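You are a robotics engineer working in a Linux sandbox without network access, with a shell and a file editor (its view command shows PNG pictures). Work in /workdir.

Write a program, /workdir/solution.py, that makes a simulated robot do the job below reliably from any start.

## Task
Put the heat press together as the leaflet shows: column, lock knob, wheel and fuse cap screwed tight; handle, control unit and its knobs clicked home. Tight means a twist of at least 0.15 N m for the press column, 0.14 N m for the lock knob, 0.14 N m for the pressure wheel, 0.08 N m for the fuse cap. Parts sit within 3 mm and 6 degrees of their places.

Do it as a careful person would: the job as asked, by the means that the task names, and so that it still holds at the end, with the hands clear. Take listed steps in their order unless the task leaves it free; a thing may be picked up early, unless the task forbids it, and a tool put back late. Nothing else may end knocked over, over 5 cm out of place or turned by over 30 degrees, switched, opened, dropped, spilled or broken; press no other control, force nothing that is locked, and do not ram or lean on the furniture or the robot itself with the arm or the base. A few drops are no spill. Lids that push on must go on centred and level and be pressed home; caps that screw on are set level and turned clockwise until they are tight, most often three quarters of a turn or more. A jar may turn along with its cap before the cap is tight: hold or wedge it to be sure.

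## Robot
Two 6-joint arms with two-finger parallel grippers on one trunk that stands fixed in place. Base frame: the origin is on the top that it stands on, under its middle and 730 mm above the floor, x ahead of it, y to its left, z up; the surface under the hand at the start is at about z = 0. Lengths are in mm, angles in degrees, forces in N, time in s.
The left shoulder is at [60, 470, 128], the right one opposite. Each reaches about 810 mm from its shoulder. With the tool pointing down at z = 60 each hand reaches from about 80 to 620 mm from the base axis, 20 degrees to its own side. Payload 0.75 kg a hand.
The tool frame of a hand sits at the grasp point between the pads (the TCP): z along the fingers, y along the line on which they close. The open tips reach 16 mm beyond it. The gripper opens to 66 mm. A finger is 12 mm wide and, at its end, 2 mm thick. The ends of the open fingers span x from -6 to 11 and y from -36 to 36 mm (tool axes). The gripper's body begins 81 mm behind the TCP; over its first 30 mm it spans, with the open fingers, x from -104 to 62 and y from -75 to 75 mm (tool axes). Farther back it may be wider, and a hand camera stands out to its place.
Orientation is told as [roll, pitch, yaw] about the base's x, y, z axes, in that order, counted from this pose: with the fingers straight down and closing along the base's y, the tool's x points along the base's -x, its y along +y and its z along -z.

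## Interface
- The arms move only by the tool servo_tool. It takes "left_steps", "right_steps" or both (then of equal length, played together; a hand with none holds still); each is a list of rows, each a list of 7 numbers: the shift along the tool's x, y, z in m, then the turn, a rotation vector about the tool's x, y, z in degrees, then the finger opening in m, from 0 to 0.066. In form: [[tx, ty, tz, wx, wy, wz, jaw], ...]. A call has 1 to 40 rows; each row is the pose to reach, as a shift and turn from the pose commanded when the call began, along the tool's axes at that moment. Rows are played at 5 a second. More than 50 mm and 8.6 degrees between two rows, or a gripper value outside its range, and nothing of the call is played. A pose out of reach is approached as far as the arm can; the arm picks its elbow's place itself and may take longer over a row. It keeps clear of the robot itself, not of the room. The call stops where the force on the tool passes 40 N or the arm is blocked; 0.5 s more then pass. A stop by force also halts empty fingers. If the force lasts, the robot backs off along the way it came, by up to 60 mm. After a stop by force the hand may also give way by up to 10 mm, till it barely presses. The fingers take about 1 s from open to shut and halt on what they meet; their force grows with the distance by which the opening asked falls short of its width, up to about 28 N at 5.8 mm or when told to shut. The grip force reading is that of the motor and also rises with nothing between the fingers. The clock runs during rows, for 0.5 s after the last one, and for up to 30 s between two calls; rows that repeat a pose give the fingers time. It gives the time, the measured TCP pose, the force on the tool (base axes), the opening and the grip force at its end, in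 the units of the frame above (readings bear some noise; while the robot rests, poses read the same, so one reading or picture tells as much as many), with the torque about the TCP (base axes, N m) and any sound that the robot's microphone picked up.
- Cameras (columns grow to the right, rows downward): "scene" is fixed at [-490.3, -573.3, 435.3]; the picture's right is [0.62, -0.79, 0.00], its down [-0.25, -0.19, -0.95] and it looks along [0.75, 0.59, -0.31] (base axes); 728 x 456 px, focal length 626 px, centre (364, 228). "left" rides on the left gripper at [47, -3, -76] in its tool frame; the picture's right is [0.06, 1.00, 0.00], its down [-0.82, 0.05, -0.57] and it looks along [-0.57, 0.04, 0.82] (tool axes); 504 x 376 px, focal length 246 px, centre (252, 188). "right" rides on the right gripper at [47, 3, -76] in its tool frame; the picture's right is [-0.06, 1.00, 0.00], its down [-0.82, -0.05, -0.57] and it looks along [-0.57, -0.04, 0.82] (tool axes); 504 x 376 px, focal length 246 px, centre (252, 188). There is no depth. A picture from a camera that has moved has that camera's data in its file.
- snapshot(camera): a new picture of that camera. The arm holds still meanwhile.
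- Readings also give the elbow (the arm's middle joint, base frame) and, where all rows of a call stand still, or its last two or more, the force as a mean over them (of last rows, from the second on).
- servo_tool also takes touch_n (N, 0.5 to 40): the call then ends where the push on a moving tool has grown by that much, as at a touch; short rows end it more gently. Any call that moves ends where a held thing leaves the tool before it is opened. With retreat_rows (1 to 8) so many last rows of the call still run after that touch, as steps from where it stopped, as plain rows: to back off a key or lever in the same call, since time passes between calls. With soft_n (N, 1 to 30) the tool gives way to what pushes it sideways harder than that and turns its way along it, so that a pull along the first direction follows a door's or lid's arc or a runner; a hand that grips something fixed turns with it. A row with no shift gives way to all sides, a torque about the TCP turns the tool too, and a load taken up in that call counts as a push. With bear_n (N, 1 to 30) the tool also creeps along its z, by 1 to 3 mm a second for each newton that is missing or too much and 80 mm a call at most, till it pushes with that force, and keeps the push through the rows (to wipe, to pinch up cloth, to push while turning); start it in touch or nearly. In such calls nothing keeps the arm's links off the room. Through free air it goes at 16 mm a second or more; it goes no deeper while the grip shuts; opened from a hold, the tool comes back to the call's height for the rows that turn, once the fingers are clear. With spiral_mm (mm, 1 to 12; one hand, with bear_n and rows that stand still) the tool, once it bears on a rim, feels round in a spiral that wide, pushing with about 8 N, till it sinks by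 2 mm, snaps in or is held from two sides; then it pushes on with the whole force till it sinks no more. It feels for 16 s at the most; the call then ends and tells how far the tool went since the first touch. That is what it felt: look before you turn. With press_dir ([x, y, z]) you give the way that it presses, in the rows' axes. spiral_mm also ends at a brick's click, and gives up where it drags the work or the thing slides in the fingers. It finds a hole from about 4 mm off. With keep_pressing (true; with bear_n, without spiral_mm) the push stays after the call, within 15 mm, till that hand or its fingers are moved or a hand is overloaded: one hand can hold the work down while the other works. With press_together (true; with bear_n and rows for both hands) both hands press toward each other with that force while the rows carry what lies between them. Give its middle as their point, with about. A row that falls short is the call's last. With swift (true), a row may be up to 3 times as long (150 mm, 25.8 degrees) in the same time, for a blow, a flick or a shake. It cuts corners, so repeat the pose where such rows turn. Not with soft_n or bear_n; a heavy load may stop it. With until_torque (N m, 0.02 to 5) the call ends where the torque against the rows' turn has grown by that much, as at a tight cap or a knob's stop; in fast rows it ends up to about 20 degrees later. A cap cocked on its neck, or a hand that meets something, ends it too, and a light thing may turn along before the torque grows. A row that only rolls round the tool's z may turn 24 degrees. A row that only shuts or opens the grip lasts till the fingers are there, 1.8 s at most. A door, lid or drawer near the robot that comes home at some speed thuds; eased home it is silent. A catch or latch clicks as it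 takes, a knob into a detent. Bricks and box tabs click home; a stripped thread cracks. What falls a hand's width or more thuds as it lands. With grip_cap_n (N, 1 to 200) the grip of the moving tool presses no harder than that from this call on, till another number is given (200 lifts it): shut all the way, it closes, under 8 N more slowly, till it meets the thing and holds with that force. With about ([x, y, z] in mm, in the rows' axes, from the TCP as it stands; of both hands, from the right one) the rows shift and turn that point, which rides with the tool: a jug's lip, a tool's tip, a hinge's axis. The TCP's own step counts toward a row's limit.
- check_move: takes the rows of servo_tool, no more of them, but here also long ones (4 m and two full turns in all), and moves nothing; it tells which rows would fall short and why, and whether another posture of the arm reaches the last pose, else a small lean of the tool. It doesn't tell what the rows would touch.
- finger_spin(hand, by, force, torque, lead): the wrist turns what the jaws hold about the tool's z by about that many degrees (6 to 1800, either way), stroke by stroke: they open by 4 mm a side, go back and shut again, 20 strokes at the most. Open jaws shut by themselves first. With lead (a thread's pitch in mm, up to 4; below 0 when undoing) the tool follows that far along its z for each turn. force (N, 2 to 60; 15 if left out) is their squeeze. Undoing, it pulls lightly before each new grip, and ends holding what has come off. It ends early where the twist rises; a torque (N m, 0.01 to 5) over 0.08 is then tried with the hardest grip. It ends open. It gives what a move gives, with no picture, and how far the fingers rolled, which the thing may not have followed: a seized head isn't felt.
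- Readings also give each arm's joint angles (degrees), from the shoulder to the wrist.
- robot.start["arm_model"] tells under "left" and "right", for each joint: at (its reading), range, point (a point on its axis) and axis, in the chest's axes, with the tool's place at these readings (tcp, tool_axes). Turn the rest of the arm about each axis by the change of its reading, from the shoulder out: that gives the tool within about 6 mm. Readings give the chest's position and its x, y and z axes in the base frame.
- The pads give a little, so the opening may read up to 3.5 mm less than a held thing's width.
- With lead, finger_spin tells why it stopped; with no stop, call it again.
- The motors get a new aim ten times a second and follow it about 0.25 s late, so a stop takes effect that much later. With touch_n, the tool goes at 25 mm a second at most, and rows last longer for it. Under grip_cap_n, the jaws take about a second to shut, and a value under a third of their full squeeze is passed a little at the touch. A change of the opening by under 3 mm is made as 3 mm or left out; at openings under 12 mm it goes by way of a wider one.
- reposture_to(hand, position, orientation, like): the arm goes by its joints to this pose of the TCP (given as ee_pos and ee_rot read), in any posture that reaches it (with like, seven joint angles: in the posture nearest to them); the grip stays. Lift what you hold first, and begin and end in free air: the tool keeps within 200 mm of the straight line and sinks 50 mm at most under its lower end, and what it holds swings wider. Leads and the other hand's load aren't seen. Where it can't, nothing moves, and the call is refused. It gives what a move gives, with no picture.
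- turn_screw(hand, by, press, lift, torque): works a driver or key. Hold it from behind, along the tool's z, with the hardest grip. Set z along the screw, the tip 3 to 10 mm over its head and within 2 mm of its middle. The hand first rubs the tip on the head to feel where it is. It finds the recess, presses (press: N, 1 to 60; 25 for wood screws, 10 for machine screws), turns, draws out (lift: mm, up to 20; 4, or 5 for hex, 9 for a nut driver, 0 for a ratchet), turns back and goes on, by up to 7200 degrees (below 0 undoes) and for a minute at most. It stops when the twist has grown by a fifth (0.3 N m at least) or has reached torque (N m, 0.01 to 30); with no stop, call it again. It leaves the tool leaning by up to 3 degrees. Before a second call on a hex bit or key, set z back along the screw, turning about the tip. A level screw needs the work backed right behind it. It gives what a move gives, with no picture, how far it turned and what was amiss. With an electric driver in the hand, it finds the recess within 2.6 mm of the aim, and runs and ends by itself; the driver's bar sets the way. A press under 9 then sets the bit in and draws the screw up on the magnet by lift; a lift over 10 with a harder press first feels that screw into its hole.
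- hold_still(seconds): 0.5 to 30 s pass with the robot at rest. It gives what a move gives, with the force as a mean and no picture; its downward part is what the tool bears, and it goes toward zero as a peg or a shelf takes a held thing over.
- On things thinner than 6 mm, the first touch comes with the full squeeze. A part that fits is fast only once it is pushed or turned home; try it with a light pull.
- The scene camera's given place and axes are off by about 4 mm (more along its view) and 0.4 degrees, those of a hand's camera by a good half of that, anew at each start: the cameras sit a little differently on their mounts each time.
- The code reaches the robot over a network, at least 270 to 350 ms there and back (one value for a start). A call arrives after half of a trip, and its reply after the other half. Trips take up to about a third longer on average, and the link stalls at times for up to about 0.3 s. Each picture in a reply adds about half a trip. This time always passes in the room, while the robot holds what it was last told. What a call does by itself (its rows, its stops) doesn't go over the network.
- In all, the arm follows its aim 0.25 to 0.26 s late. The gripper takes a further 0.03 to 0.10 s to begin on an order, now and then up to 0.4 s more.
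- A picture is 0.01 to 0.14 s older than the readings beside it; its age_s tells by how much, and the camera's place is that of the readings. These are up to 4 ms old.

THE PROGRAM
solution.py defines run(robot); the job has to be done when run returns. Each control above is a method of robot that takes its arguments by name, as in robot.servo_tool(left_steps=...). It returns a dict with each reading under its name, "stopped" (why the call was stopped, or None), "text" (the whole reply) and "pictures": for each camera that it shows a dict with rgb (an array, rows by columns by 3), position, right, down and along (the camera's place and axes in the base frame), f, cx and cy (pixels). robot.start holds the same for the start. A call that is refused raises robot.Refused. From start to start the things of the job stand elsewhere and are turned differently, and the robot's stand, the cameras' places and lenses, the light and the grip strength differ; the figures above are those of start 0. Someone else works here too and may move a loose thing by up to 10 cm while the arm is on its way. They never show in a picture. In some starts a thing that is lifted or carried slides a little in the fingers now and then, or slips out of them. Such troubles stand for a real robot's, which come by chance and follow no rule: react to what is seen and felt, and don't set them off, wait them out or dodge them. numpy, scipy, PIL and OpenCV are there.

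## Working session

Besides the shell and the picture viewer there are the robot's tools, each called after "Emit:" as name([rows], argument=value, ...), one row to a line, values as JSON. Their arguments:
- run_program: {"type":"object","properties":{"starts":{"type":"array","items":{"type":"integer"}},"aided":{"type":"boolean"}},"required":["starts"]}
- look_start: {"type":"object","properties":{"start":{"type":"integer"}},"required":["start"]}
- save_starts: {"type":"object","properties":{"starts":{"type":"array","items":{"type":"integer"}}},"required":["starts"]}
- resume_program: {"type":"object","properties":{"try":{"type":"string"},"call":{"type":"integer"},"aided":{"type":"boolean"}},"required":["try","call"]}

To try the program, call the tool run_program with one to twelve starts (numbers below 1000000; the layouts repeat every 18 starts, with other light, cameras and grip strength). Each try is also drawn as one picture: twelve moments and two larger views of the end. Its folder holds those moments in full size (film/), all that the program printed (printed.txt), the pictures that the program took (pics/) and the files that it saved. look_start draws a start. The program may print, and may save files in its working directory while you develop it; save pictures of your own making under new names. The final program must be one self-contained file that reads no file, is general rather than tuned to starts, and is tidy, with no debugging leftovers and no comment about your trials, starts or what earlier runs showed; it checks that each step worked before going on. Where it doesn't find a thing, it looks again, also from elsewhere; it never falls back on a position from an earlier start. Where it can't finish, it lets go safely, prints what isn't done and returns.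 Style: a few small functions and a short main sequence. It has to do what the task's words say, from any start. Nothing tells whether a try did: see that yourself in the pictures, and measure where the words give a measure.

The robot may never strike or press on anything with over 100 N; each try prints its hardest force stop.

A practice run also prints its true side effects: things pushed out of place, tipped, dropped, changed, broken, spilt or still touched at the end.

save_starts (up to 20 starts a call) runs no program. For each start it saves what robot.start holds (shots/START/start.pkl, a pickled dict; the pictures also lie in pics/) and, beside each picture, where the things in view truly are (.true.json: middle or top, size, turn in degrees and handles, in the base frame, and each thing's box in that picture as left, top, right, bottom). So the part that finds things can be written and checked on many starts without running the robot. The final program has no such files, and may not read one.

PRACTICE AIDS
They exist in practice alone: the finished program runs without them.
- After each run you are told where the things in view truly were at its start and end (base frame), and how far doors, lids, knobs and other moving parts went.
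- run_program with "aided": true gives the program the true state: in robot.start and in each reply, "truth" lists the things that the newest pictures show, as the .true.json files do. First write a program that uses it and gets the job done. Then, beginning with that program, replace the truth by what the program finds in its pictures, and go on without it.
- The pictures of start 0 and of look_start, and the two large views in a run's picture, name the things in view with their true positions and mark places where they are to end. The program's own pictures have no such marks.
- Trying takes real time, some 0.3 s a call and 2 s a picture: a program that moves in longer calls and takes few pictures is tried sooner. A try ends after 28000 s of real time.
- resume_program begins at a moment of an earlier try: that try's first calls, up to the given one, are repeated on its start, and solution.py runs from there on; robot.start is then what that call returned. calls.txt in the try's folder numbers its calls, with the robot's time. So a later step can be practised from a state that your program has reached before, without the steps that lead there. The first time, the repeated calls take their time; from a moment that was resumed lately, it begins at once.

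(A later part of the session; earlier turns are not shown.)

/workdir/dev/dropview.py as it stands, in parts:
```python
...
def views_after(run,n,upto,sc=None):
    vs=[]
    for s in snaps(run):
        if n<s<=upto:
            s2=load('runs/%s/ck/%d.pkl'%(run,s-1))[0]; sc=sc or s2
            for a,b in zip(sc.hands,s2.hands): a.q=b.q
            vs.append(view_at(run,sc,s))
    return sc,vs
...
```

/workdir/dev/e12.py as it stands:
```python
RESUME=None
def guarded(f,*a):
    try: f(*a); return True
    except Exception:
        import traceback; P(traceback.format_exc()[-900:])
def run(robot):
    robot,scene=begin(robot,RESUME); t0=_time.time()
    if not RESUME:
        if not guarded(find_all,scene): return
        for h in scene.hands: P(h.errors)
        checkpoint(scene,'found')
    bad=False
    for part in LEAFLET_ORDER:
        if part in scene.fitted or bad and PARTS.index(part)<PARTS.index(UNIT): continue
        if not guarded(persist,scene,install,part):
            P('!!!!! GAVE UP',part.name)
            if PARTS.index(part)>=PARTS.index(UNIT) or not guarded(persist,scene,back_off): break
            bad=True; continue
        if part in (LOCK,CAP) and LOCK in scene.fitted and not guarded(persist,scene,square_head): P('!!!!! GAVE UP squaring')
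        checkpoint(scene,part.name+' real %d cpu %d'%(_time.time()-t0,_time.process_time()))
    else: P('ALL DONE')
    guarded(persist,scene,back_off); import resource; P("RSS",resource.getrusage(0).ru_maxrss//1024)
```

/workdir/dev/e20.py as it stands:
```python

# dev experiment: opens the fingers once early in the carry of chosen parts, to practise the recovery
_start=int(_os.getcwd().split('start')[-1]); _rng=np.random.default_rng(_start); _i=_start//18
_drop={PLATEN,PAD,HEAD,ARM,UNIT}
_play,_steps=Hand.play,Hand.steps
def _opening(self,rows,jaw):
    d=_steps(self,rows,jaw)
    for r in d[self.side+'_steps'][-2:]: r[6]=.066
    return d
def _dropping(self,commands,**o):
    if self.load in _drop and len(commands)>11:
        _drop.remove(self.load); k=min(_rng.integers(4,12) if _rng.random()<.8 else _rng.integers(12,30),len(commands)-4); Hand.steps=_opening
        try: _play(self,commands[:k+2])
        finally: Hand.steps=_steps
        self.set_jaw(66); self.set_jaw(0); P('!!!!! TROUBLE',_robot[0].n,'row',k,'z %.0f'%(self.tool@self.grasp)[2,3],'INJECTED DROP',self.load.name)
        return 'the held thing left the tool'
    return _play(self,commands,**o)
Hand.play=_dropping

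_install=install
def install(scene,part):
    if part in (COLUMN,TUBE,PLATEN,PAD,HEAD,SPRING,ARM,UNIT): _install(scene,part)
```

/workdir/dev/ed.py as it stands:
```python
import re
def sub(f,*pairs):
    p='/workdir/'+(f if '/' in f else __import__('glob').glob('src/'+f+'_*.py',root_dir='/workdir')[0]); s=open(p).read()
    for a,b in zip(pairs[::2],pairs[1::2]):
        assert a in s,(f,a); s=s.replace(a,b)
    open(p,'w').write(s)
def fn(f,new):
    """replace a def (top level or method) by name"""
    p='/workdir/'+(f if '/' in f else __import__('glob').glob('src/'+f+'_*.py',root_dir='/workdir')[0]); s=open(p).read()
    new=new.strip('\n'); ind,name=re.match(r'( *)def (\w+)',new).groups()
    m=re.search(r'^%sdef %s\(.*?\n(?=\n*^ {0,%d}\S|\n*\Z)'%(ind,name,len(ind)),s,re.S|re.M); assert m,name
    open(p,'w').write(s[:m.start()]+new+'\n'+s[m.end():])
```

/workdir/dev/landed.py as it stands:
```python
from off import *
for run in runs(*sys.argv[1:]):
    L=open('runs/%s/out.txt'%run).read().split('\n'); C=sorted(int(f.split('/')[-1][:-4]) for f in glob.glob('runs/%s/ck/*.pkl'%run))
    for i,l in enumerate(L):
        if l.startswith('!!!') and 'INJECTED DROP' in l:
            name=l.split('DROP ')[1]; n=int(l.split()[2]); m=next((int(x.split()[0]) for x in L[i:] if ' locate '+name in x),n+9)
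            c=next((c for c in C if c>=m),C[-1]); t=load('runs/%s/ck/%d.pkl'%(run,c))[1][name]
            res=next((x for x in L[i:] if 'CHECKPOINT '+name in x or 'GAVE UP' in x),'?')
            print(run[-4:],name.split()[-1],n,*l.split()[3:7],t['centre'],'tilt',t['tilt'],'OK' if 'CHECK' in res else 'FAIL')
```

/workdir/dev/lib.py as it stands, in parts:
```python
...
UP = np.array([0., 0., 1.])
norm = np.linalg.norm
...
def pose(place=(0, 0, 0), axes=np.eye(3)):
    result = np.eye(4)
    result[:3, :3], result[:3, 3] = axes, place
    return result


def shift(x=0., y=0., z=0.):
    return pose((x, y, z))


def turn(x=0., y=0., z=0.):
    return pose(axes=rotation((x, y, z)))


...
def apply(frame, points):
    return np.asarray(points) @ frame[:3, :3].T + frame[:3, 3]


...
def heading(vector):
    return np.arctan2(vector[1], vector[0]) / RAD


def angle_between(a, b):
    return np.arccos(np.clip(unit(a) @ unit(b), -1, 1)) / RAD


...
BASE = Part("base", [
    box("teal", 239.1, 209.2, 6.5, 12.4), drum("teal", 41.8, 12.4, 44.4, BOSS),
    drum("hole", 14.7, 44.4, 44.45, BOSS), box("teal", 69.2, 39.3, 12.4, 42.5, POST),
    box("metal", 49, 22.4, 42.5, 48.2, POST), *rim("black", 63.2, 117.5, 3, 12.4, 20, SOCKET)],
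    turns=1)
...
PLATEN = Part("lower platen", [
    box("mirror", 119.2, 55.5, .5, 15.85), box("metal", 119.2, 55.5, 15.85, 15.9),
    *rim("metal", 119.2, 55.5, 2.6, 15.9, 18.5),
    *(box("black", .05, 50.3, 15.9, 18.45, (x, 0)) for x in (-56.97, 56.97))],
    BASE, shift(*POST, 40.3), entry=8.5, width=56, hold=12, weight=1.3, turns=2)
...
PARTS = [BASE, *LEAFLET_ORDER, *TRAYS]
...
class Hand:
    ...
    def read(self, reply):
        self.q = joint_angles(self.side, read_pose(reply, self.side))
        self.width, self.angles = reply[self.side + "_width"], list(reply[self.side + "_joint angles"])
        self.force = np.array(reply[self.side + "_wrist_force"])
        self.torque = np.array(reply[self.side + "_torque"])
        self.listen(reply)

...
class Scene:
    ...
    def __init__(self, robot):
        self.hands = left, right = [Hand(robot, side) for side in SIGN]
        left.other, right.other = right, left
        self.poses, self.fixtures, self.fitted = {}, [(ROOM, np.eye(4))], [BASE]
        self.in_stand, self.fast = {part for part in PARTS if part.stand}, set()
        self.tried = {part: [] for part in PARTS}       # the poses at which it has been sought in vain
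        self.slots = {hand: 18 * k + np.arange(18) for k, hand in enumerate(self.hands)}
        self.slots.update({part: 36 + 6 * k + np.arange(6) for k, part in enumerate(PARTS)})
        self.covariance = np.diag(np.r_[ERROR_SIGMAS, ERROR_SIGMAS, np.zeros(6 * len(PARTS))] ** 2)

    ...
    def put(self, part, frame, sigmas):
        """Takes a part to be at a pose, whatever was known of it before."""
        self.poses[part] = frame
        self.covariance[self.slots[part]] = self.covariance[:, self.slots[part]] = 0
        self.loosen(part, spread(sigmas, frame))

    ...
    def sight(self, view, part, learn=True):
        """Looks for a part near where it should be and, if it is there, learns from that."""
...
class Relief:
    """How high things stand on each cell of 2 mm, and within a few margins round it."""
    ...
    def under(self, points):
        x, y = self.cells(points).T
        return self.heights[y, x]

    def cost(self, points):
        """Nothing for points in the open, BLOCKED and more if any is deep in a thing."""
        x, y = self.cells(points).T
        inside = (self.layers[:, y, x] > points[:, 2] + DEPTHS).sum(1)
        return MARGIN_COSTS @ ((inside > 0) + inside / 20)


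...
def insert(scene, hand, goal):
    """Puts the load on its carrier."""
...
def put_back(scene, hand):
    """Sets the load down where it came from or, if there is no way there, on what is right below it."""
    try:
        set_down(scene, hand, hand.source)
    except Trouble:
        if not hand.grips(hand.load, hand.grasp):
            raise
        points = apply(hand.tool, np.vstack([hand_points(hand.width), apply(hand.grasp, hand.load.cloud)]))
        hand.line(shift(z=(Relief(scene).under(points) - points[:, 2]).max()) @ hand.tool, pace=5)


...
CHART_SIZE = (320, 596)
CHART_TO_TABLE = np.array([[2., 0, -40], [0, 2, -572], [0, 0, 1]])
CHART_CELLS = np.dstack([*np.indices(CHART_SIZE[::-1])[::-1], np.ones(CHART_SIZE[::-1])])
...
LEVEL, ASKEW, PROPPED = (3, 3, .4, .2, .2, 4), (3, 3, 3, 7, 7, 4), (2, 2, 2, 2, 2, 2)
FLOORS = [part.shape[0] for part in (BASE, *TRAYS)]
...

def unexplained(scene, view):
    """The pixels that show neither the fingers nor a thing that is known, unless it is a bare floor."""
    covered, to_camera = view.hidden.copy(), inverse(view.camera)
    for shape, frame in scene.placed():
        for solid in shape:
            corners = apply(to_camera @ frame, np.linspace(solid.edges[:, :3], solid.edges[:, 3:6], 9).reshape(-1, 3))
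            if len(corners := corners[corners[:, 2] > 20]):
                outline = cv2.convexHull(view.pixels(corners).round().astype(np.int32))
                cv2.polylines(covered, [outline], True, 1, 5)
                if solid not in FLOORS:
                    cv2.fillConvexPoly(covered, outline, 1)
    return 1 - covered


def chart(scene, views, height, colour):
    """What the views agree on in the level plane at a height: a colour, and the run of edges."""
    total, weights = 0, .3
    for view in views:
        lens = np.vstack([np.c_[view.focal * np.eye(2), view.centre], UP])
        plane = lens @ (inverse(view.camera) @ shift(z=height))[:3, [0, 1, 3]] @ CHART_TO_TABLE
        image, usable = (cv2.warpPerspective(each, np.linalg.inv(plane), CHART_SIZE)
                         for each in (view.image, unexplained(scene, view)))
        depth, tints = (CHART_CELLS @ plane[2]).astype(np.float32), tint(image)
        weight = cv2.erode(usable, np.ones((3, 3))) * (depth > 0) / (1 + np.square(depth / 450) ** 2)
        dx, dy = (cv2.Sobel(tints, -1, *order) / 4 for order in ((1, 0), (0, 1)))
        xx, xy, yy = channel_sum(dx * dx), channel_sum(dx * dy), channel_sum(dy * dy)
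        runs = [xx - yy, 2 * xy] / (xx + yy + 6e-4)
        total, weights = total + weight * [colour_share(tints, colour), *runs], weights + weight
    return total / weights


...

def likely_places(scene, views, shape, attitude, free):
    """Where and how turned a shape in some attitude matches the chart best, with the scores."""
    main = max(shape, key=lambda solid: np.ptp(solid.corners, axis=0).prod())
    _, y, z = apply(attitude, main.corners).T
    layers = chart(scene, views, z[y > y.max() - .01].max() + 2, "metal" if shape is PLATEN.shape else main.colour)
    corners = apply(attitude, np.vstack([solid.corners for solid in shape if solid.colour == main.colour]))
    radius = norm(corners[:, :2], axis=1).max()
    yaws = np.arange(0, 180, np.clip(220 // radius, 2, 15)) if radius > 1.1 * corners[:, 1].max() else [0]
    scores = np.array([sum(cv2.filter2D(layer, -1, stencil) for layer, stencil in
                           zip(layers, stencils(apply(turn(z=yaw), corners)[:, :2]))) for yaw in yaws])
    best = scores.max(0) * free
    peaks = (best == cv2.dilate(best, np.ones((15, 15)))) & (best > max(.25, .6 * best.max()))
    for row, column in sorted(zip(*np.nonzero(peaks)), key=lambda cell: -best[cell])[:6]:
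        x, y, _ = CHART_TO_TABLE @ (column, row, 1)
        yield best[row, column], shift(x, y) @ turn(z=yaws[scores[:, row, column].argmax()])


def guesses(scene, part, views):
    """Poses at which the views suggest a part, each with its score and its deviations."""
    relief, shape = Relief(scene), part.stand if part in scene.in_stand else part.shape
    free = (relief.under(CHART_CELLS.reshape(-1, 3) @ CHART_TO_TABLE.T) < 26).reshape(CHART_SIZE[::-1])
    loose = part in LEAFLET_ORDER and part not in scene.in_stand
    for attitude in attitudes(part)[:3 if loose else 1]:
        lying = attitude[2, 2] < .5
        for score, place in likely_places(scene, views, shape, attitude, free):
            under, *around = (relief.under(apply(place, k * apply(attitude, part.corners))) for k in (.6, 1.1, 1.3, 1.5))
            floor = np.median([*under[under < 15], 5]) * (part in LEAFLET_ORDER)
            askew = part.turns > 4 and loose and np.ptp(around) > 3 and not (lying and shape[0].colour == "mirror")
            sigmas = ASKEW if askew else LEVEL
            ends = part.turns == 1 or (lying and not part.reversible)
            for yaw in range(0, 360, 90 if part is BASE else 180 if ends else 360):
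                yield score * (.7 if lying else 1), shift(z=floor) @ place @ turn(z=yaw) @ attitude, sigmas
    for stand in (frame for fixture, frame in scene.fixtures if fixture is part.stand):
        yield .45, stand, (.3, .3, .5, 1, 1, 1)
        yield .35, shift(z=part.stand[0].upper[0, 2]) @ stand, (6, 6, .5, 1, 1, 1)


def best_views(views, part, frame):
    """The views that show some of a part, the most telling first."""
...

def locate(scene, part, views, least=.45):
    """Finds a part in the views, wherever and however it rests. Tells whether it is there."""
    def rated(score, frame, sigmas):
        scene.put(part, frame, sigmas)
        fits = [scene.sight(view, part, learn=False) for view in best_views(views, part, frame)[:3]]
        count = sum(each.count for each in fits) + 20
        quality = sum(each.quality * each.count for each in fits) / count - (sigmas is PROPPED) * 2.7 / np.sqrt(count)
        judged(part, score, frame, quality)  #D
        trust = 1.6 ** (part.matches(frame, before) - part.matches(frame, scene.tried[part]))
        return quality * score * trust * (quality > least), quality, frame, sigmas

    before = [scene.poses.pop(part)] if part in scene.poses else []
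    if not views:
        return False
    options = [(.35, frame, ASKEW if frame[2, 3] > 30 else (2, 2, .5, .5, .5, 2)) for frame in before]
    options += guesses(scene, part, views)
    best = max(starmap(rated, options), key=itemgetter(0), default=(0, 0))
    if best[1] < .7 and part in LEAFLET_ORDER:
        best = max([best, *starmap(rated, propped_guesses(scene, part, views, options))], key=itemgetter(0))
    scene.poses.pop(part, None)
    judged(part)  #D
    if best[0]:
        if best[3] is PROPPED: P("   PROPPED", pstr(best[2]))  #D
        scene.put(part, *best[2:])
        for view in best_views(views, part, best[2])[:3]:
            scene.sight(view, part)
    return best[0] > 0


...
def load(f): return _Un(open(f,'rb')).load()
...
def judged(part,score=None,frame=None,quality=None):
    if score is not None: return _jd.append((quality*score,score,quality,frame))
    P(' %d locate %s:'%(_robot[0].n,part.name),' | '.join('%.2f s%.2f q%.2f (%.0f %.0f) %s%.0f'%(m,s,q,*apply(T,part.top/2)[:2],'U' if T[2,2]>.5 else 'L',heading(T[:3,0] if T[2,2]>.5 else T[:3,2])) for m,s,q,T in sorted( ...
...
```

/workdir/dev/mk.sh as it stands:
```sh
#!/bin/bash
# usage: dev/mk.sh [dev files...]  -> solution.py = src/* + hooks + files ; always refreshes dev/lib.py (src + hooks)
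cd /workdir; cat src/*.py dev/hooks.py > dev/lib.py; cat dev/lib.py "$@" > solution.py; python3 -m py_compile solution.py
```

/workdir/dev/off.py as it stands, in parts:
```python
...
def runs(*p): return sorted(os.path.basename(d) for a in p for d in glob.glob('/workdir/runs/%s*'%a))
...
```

```bash
cd /workdir; cp -r src src_bak_ctx14
python3 - <<'E'
import sys; sys.path.insert(0,'dev')
from ed import *
sub('g','''    def cost(self, points):
        """Nothing for''','''    def clearance(self, points):
        return (points[:, 2] - self.under(points)).min()

    def cost(self, points):
        """Nothing for''')
sub('h','shift(z=(Relief(scene).under(points) - points[:, 2]).max())','shift(z=-Relief(scene).clearance(points))')
sub('f','''        self.in_stand, self.fast = {part for part in PARTS if part.stand}, set()
''','''        self.in_stand, self.fast, self.fallen = {part for part in PARTS if part.stand}, set(), set()
''')
sub('i','''def unexplained(scene, view):
    """The pixels that show neither the fingers nor a thing that is known, unless it is a bare floor."""''','''def unexplained(scene, view, level):
    """The pixels that show neither the fingers nor a known thing, unless that is a floor or below the level."""''',
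'''                if solid not in FLOORS:
''','''                if solid not in FLOORS and apply(frame, solid.corners)[:, 2].max() > level:
''','def chart(scene, views, height, colour):','def chart(scene, views, height, colour, level):','unexplained(scene, view)))','unexplained(scene, view, level)))',
'''def likely_places(scene, views, shape, attitude, free):
    """Where and how turned a shape in some attitude matches the chart best, with the scores."""
''','''def likely_places(scene, views, shape, attitude, level=0):
    """Where and how turned a shape that rests at a level matches the chart best, with the scores."""
''','''    layers = chart(scene, views, z[y > y.max() - .01].max() + 2, "metal" if shape is PLATEN.shape else main.colour)
''','''    colour = "metal" if shape is PLATEN.shape else main.colour
    layers = chart(scene, views, level + z[y > y.max() - .01].max() + 2, colour, level)
''','''    best = scores.max(0) * free
''','''    ground = Relief(scene).under(CHART_CELLS.reshape(-1, 3) @ CHART_TO_TABLE.T).reshape(CHART_SIZE[::-1])
    best = scores.max(0) * (ground < level + 26)
''','''    free = (relief.under(CHART_CELLS.reshape(-1, 3) @ CHART_TO_TABLE.T) < 26).reshape(CHART_SIZE[::-1])
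''','','likely_places(scene, views, shape, attitude, free):','likely_places(scene, views, shape, attitude):')
sub('i','''def locate(scene, part, views, least=.45):''','''def fallen_guesses(scene, part, views):
    """Fitted poses for a part that has fallen, and may lie on top of the press or lean on it."""
    relief, fits = Relief(scene, but=part), []
    tips = [turn(z=yaw) @ turn(x=roll, y=pitch) for yaw in (0, 180)[:3 - part.turns]
            for roll, pitch in product((0, -25, 25, -50, 50), (0, -25, 25))]
    for level in (10, 25, 45, 70):
        for (score, place), tip in product(islice(likely_places(scene, views, part.shape, np.eye(4), level), 2), tips):
            scene.put(part, shift(z=level) @ place @ pose(part.top / 2) @ tip @ pose(-part.top / 2), (7, 7, 7, 12, 12, 7))
            for view in best_views(views, part, scene.poses[part])[:2]:
                result = scene.sight(view, part, learn=False)
                if result.good and abs(relief.clearance(apply(result.pose, part.cloud))) < 10:
                    fits.append((result.quality * result.count, score, result.pose))
    return [(score, frame, PROPPED) for _, score, frame in sorted(fits, key=itemgetter(0))[-12:]]


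def locate(scene, part, views, least=.45):''','''    scene.poses.pop(part, None)
    judged(part)  #D
''','''    scene.poses.pop(part, None)
    if best[1] < .7 and part in scene.fallen and part.long:
        best = max([best, *starmap(rated, fallen_guesses(scene, part, views))], key=itemgetter(0))
    scene.poses.pop(part, None)
    judged(part)  #D
''')
E
cat > dev/fallbench.py <<'E'
import time
from dropview import *
J=[]; lib.judged=lambda part,s=None,f=None,q=None: s is not None and J.append((q*s,s,q,f))
M=[]; lib.P=lambda *a:M.append(' '.join(map(str,a)))
def cases(*rs):
  for run in runs(*rs):
    L=open('runs/%s/out.txt'%run).read().split('\n'); C=sorted(int(f.split('/')[-1][:-4]) for f in glob.glob('runs/%s/ck/*.pkl'%run))
    for i,l in enumerate(L):
        if l.startswith('!!!') and 'INJECTED DROP' in l:
            name=l.split('DROP ')[1]; n=int(l.split()[2]); part=next(p for p in PARTS if p.name==name); ms=[]
            for x in L[i+1:]:
                if re.search('#####|CHECKPOINT|GAVE UP',x): break
                if ' locate '+name in x and int(x.split()[0]) not in ms: ms.append(int(x.split()[0]))
            yield run,part,n,ms,C
def setup(run,part,a,m,C):
    sc,vs=views_after(run,a,m); tr=load('runs/%s/ck/%d.pkl'%(run,next((c for c in C if c>=m),C[-1])))[1]
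    sc.fixtures=[(next((p.stand for p in PARTS if p.stand and np.array_equal(p.stand[0].corners,s[0].corners)),s),f) for s,f in sc.fixtures]
    sc.fallen={part}; t=tr[part.name]
    return sc,vs,np.array(t['centre'])+(sc.poses[BASE][:3,3]-tr['heat press base']['centre'])*(1,1,0),t
if __name__=='__main__':
  k,K=map(int,sys.argv[1].split('/'))
  for j,(run,part,n,ms,C) in enumerate(cases(sys.argv[2])):
    if j%K!=k or sys.argv[3:] and not any(a in run[-4:]+part.name.split()[-1] for a in sys.argv[3:]): continue
    out=[]
    for a,m in list(zip([n]+ms,ms))[:3]:
        sc,vs,c,t=setup(run,part,a,m,C); J.clear(); t0=time.time(); ok=locate(sc,part,vs); q=max(J,key=lambda j:j[0]*(j[2]>.45))[2] if J else 0
        out.append('v%d '%len(vs)+('e%.0f t%.0f q%.2f'%(norm(apply(sc.poses[part],part.top/2)-c),angle_between(sc.poses[part][:3,2],UP),q) if ok else 'none')+' %.0fs'%(time.time()-t0))
    if ms: print(run[-4:],part.name.split()[-1],'tilt',t['tilt'],' | '.join(out),flush=True)
E
dev/mk.sh dev/e12.py dev/e20.py; (timeout 560 python3 dev/fallbench.py 0/2 050 > /tmp/a0 2>&1 & timeout 560 python3 dev/fallbench.py 1/2 050 > /tmp/a1 2>&1; wait); cat /tmp/a0 /tmp/a1 | sort -k2,2 -k1,1
```

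```text
2000 arm tilt 0 v2 e107 t90 q0.55 45s | v12 e1 t1 q0.64 52s | v2 e1 t1 q0.62 55s
2002 arm tilt 5 v2 e2 t5 q0.77 11s
2011 arm tilt 0 v2 e0 t0 q0.81 9s
2000 head tilt 3 v2 e0 t3 q0.66 17s
2002 head tilt 18 v2 e1 t17 q0.57 24s | v12 e3 t22 q0.65 30s | v2 e1 t18 q0.62 26s
2011 head tilt 9 v2 e3 t9 q0.74 7s
2000 pad tilt 0 v2 e2 t0 q0.75 6s
2002 pad tilt 160 v2 e1 t20 q0.68 21s
2004 pad tilt 0 v2 e1 t2 q0.75 13s | v12 e1 t2 q0.69 18s | v2 none 11s
2009 pad tilt 1 v2 e1 t1 q0.78 19s | v12 e42 t90 q0.47 14s | v2 e36 t90 q0.76 13s
2011 pad tilt 0 v3 none 20s
2013 pad tilt 6 v2 e2 t6 q0.70 14s
2000 platen tilt 0 v2 e3 t0 q0.93 3s
2002 platen tilt 15 v2 none 8s | v12 e10 t1 q0.56 20s | v2 e6 t15 q0.64 21s
2004 platen tilt 0 v2 e2 t0 q0.87 3s
2006 platen tilt 43 v2 e29 t5 q0.46 16s | v12 e4 t46 q0.57 16s | v2 e2 t46 q0.65 15s
2008 platen tilt 53 v2 none 11s | v12 e8 t37 q0.53 17s | v2 e471 t90 q0.67 14s
2009 platen tilt 6 v2 e1 t6 q0.72 5s
2011 platen tilt 4 v2 e4 t0 q0.76 4s
2013 platen tilt 8 v2 e0 t8 q0.71 6s
2000 unit tilt 0 v2 e3 t0 q0.83 5s
2002 unit tilt 8 v2 e2 t8 q0.79 8s
2006 unit tilt 0 v2 e1 t0 q0.84 9s
2008 unit tilt 0 v2 e1 t0 q0.84 4s
2009 unit tilt 18 v2 none 20s | v12 e5 t17 q0.76 9s | v2 e5 t17 q0.94 7s
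2011 unit tilt 0 v2 e1 t0 q0.91 5s
2013 unit tilt 0 v2 none 9s | v12 none 17s | v12 none 26s
2015 unit tilt 0 v2 e8 t0 q0.71 5s
2017 unit tilt 0 v4 none 37s
```

```bash
cd /workdir; (timeout 500 python3 dev/fallbench.py 0/1 050 2017platen 2015platen > /tmp/a0 2>&1 & timeout 500 python3 dev/fallbench.py 0/1 050 2013head > /tmp/a1 2>&1; wait); cat /tmp/a0 /tmp/a1 | tail; cat > /tmp/t1.py <<'E'
import sys; sys.path.insert(0,'dev')
from fallbench import *
for run,part,n,ms,C in cases('050'):
    if run[-4:]+part.name.split()[-1] not in ('2013unit','2008platen','2017platen','2013head'): continue
    for a,m in list(zip([n]+ms,ms))[:2]:
        sc,vs,c,t=setup(run,part,a,m,C); sc.poses.pop(part,None); print(run,part.name,len(vs),c.round(),t['yaw'])
        for level in (10,25,45,70): print('   ',level,['%.2f (%.0f %.0f) %.0f'%(s,*p[:2,3],heading(p[:3,0])) for s,p in likely_places(sc,vs,part.shape,np.eye(4),level)][:4])
E
python3 /tmp/t1.py
```

```text
2015 platen tilt 174 v2 e1 t8 q0.64 18s
2017 platen tilt 33 v2 none 11s | v12 none 28s | v2 e848 t90 q0.47 14s
2013 head tilt 0 v2 none 31s | v12 e1 t0 q0.61 25s | v12 e1 t3 q0.62 35s
050_start2008 lower platen 2 [412.  67.  41.] 171.0
    10 []
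    25 []
    45 []
    70 []
050_start2008 lower platen 12 [412.  67.  41.] 171.0
    10 ['0.26 (416 66) 174']
    25 ['0.29 (416 72) 0']
    45 ['0.29 (408 80) 177']
    70 []
050_start2013 heater head 2 [304. -21. 117.] -90.0
    10 ['0.31 (306 60) 75', '0.31 (316 90) 72', '0.28 (338 12) 90', '0.25 (340 -6) 93']
    25 ['0.31 (314 80) 75', '0.30 (304 38) 78', '0.30 (332 68) 9', '0.29 (346 504) 0']
    45 ['0.43 (310 6) 93', '0.28 (334 40) 6', '0.27 (278 36) 0', '0.26 (304 66) 69']
    70 ['0.60 (300 -26) 87', '0.48 (300 -62) 90']
050_start2013 heater head 12 [304. -21. 117.] -90.0
    10 []
    25 ['0.27 (506 596) 0']
    45 ['0.36 (316 -38) 90', '0.35 (154 442) 90', '0.34 (92 374) 0', '0.33 (120 394) 51']
    70 ['0.53 (300 -18) 90', '0.52 (280 610) 0', '0.50 (260 610) 0', '0.38 (282 586) 0']
050_start2013 control unit 2 [ 342. -156.   50.] -25.0
    10 []
    25 []
    45 []
    70 []
050_start2013 control unit 12 [ 342. -156.   50.] -25.0
    10 []
    25 []
    45 ['0.31 (306 -16) 90']
    70 ['0.46 (270 618) 0', '0.46 (290 618) 0']
050_start2017 lower platen 2 [398. 254.  44.] -125.0
    10 []
    25 []
    45 []
    70 []
050_start2017 lower platen 12 [398. 254.  44.] -125.0
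    10 []
    25 ['0.33 (374 -572) 0', '0.25 (398 252) 72']
    45 ['0.32 (222 -572) 0', '0.29 (450 -572) 0', '0.29 (258 -572) 0', '0.28 (382 -572) 0']
    70 ['0.32 (234 -572) 0']
```

```bash
cd /workdir; ls; wc -l src/*.py; diff -r src src_bak_ctx14 | head -150; df -h /workdir | tail -1
```

```text
__pycache__
dev
pics
runs
shots
solution.py
src
src_bak_ctx10
src_bak_ctx11
src_bak_ctx12
src_bak_ctx13
src_bak_ctx14
src_bak_ctx6
src_bak_ctx7
src_bak_ctx8
src_bak_ctx9
src_old_ctx3
start0
view
  127 src/a_geom.py
   63 src/b_shape.py
  132 src/c_parts.py
  219 src/d_fit.py
  251 src/e_hand.py
  118 src/f_scene.py
  310 src/g_plan.py
  262 src/h_work.py
  312 src/i_find.py
  101 src/j_main.py
 1895 total
diff -r src/f_scene.py src_bak_ctx14/f_scene.py
13c13
<         self.in_stand, self.fast, self.fallen = {part for part in PARTS if part.stand}, set(), set()
---
>         self.in_stand, self.fast = {part for part in PARTS if part.stand}, set()
diff -r src/g_plan.py src_bak_ctx14/g_plan.py
34,36d33
<     def clearance(self, points):
<         return (points[:, 2] - self.under(points)).min()
< 
diff -r src/h_work.py src_bak_ctx14/h_work.py
161c161
<         hand.line(shift(z=-Relief(scene).clearance(points)) @ hand.tool, pace=5)
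---
>         hand.line(shift(z=(Relief(scene).under(points) - points[:, 2]).max()) @ hand.tool, pace=5)
diff -r src/i_find.py src_bak_ctx14/i_find.py
27,28c27,28
< def unexplained(scene, view, level):
<     """The pixels that show neither the fingers nor a known thing, unless that is a floor or below the level."""
---
> def unexplained(scene, view):
>     """The pixels that show neither the fingers nor a thing that is known, unless it is a bare floor."""
36c36
<                 if solid not in FLOORS and apply(frame, solid.corners)[:, 2].max() > level:
---
>                 if solid not in FLOORS:
41c41
< def chart(scene, views, height, colour, level):
---
> def chart(scene, views, height, colour):
48c48
<                          for each in (view.image, unexplained(scene, view, level)))
---
>                          for each in (view.image, unexplained(scene, view)))
70,71c70,71
< def likely_places(scene, views, shape, attitude, level=0):
<     """Where and how turned a shape that rests at a level matches the chart best, with the scores."""
---
> def likely_places(scene, views, shape, attitude, free):
>     """Where and how turned a shape in some attitude matches the chart best, with the scores."""
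74,75c74
<     colour = "metal" if shape is PLATEN.shape else main.colour
<     layers = chart(scene, views, level + z[y > y.max() - .01].max() + 2, colour, level)
---
>     layers = chart(scene, views, z[y > y.max() - .01].max() + 2, "metal" if shape is PLATEN.shape else main.colour)
81,82c80
<     ground = Relief(scene).under(CHART_CELLS.reshape(-1, 3) @ CHART_TO_TABLE.T).reshape(CHART_SIZE[::-1])
<     best = scores.max(0) * (ground < level + 26)
---
>     best = scores.max(0) * free
91a90
>     free = (relief.under(CHART_CELLS.reshape(-1, 3) @ CHART_TO_TABLE.T) < 26).reshape(CHART_SIZE[::-1])
95c94
<         for score, place in likely_places(scene, views, shape, attitude):
---
>         for score, place in likely_places(scene, views, shape, attitude, free):
126,140d124
< def fallen_guesses(scene, part, views):
<     """Fitted poses for a part that has fallen, and may lie on top of the press or lean on it."""
<     relief, fits = Relief(scene, but=part), []
<     tips = [turn(z=yaw) @ turn(x=roll, y=pitch) for yaw in (0, 180)[:3 - part.turns]
<             for roll, pitch in product((0, -25, 25, -50, 50), (0, -25, 25))]
<     for level in (10, 25, 45, 70):
<         for (score, place), tip in product(islice(likely_places(scene, views, part.shape, np.eye(4), level), 2), tips):
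<             scene.put(part, shift(z=level) @ place @ pose(part.top / 2) @ tip @ pose(-part.top / 2), (7, 7, 7, 12, 12, 7))
<             for view in best_views(views, part, scene.poses[part])[:2]:
<                 result = scene.sight(view, part, learn=False)
<                 if result.good and abs(relief.clearance(apply(result.pose, part.cloud))) < 10:
<                     fits.append((result.quality * result.count, score, result.pose))
<     return [(score, frame, PROPPED) for _, score, frame in sorted(fits, key=itemgetter(0))[-12:]]
< 
< 
160,162d143
<     scene.poses.pop(part, None)
<     if best[1] < .7 and part in scene.fallen and part.long:
<         best = max([best, *starmap(rated, fallen_guesses(scene, part, views))], key=itemgetter(0))
/dev/vda        252G   14G   68G  18% /
```

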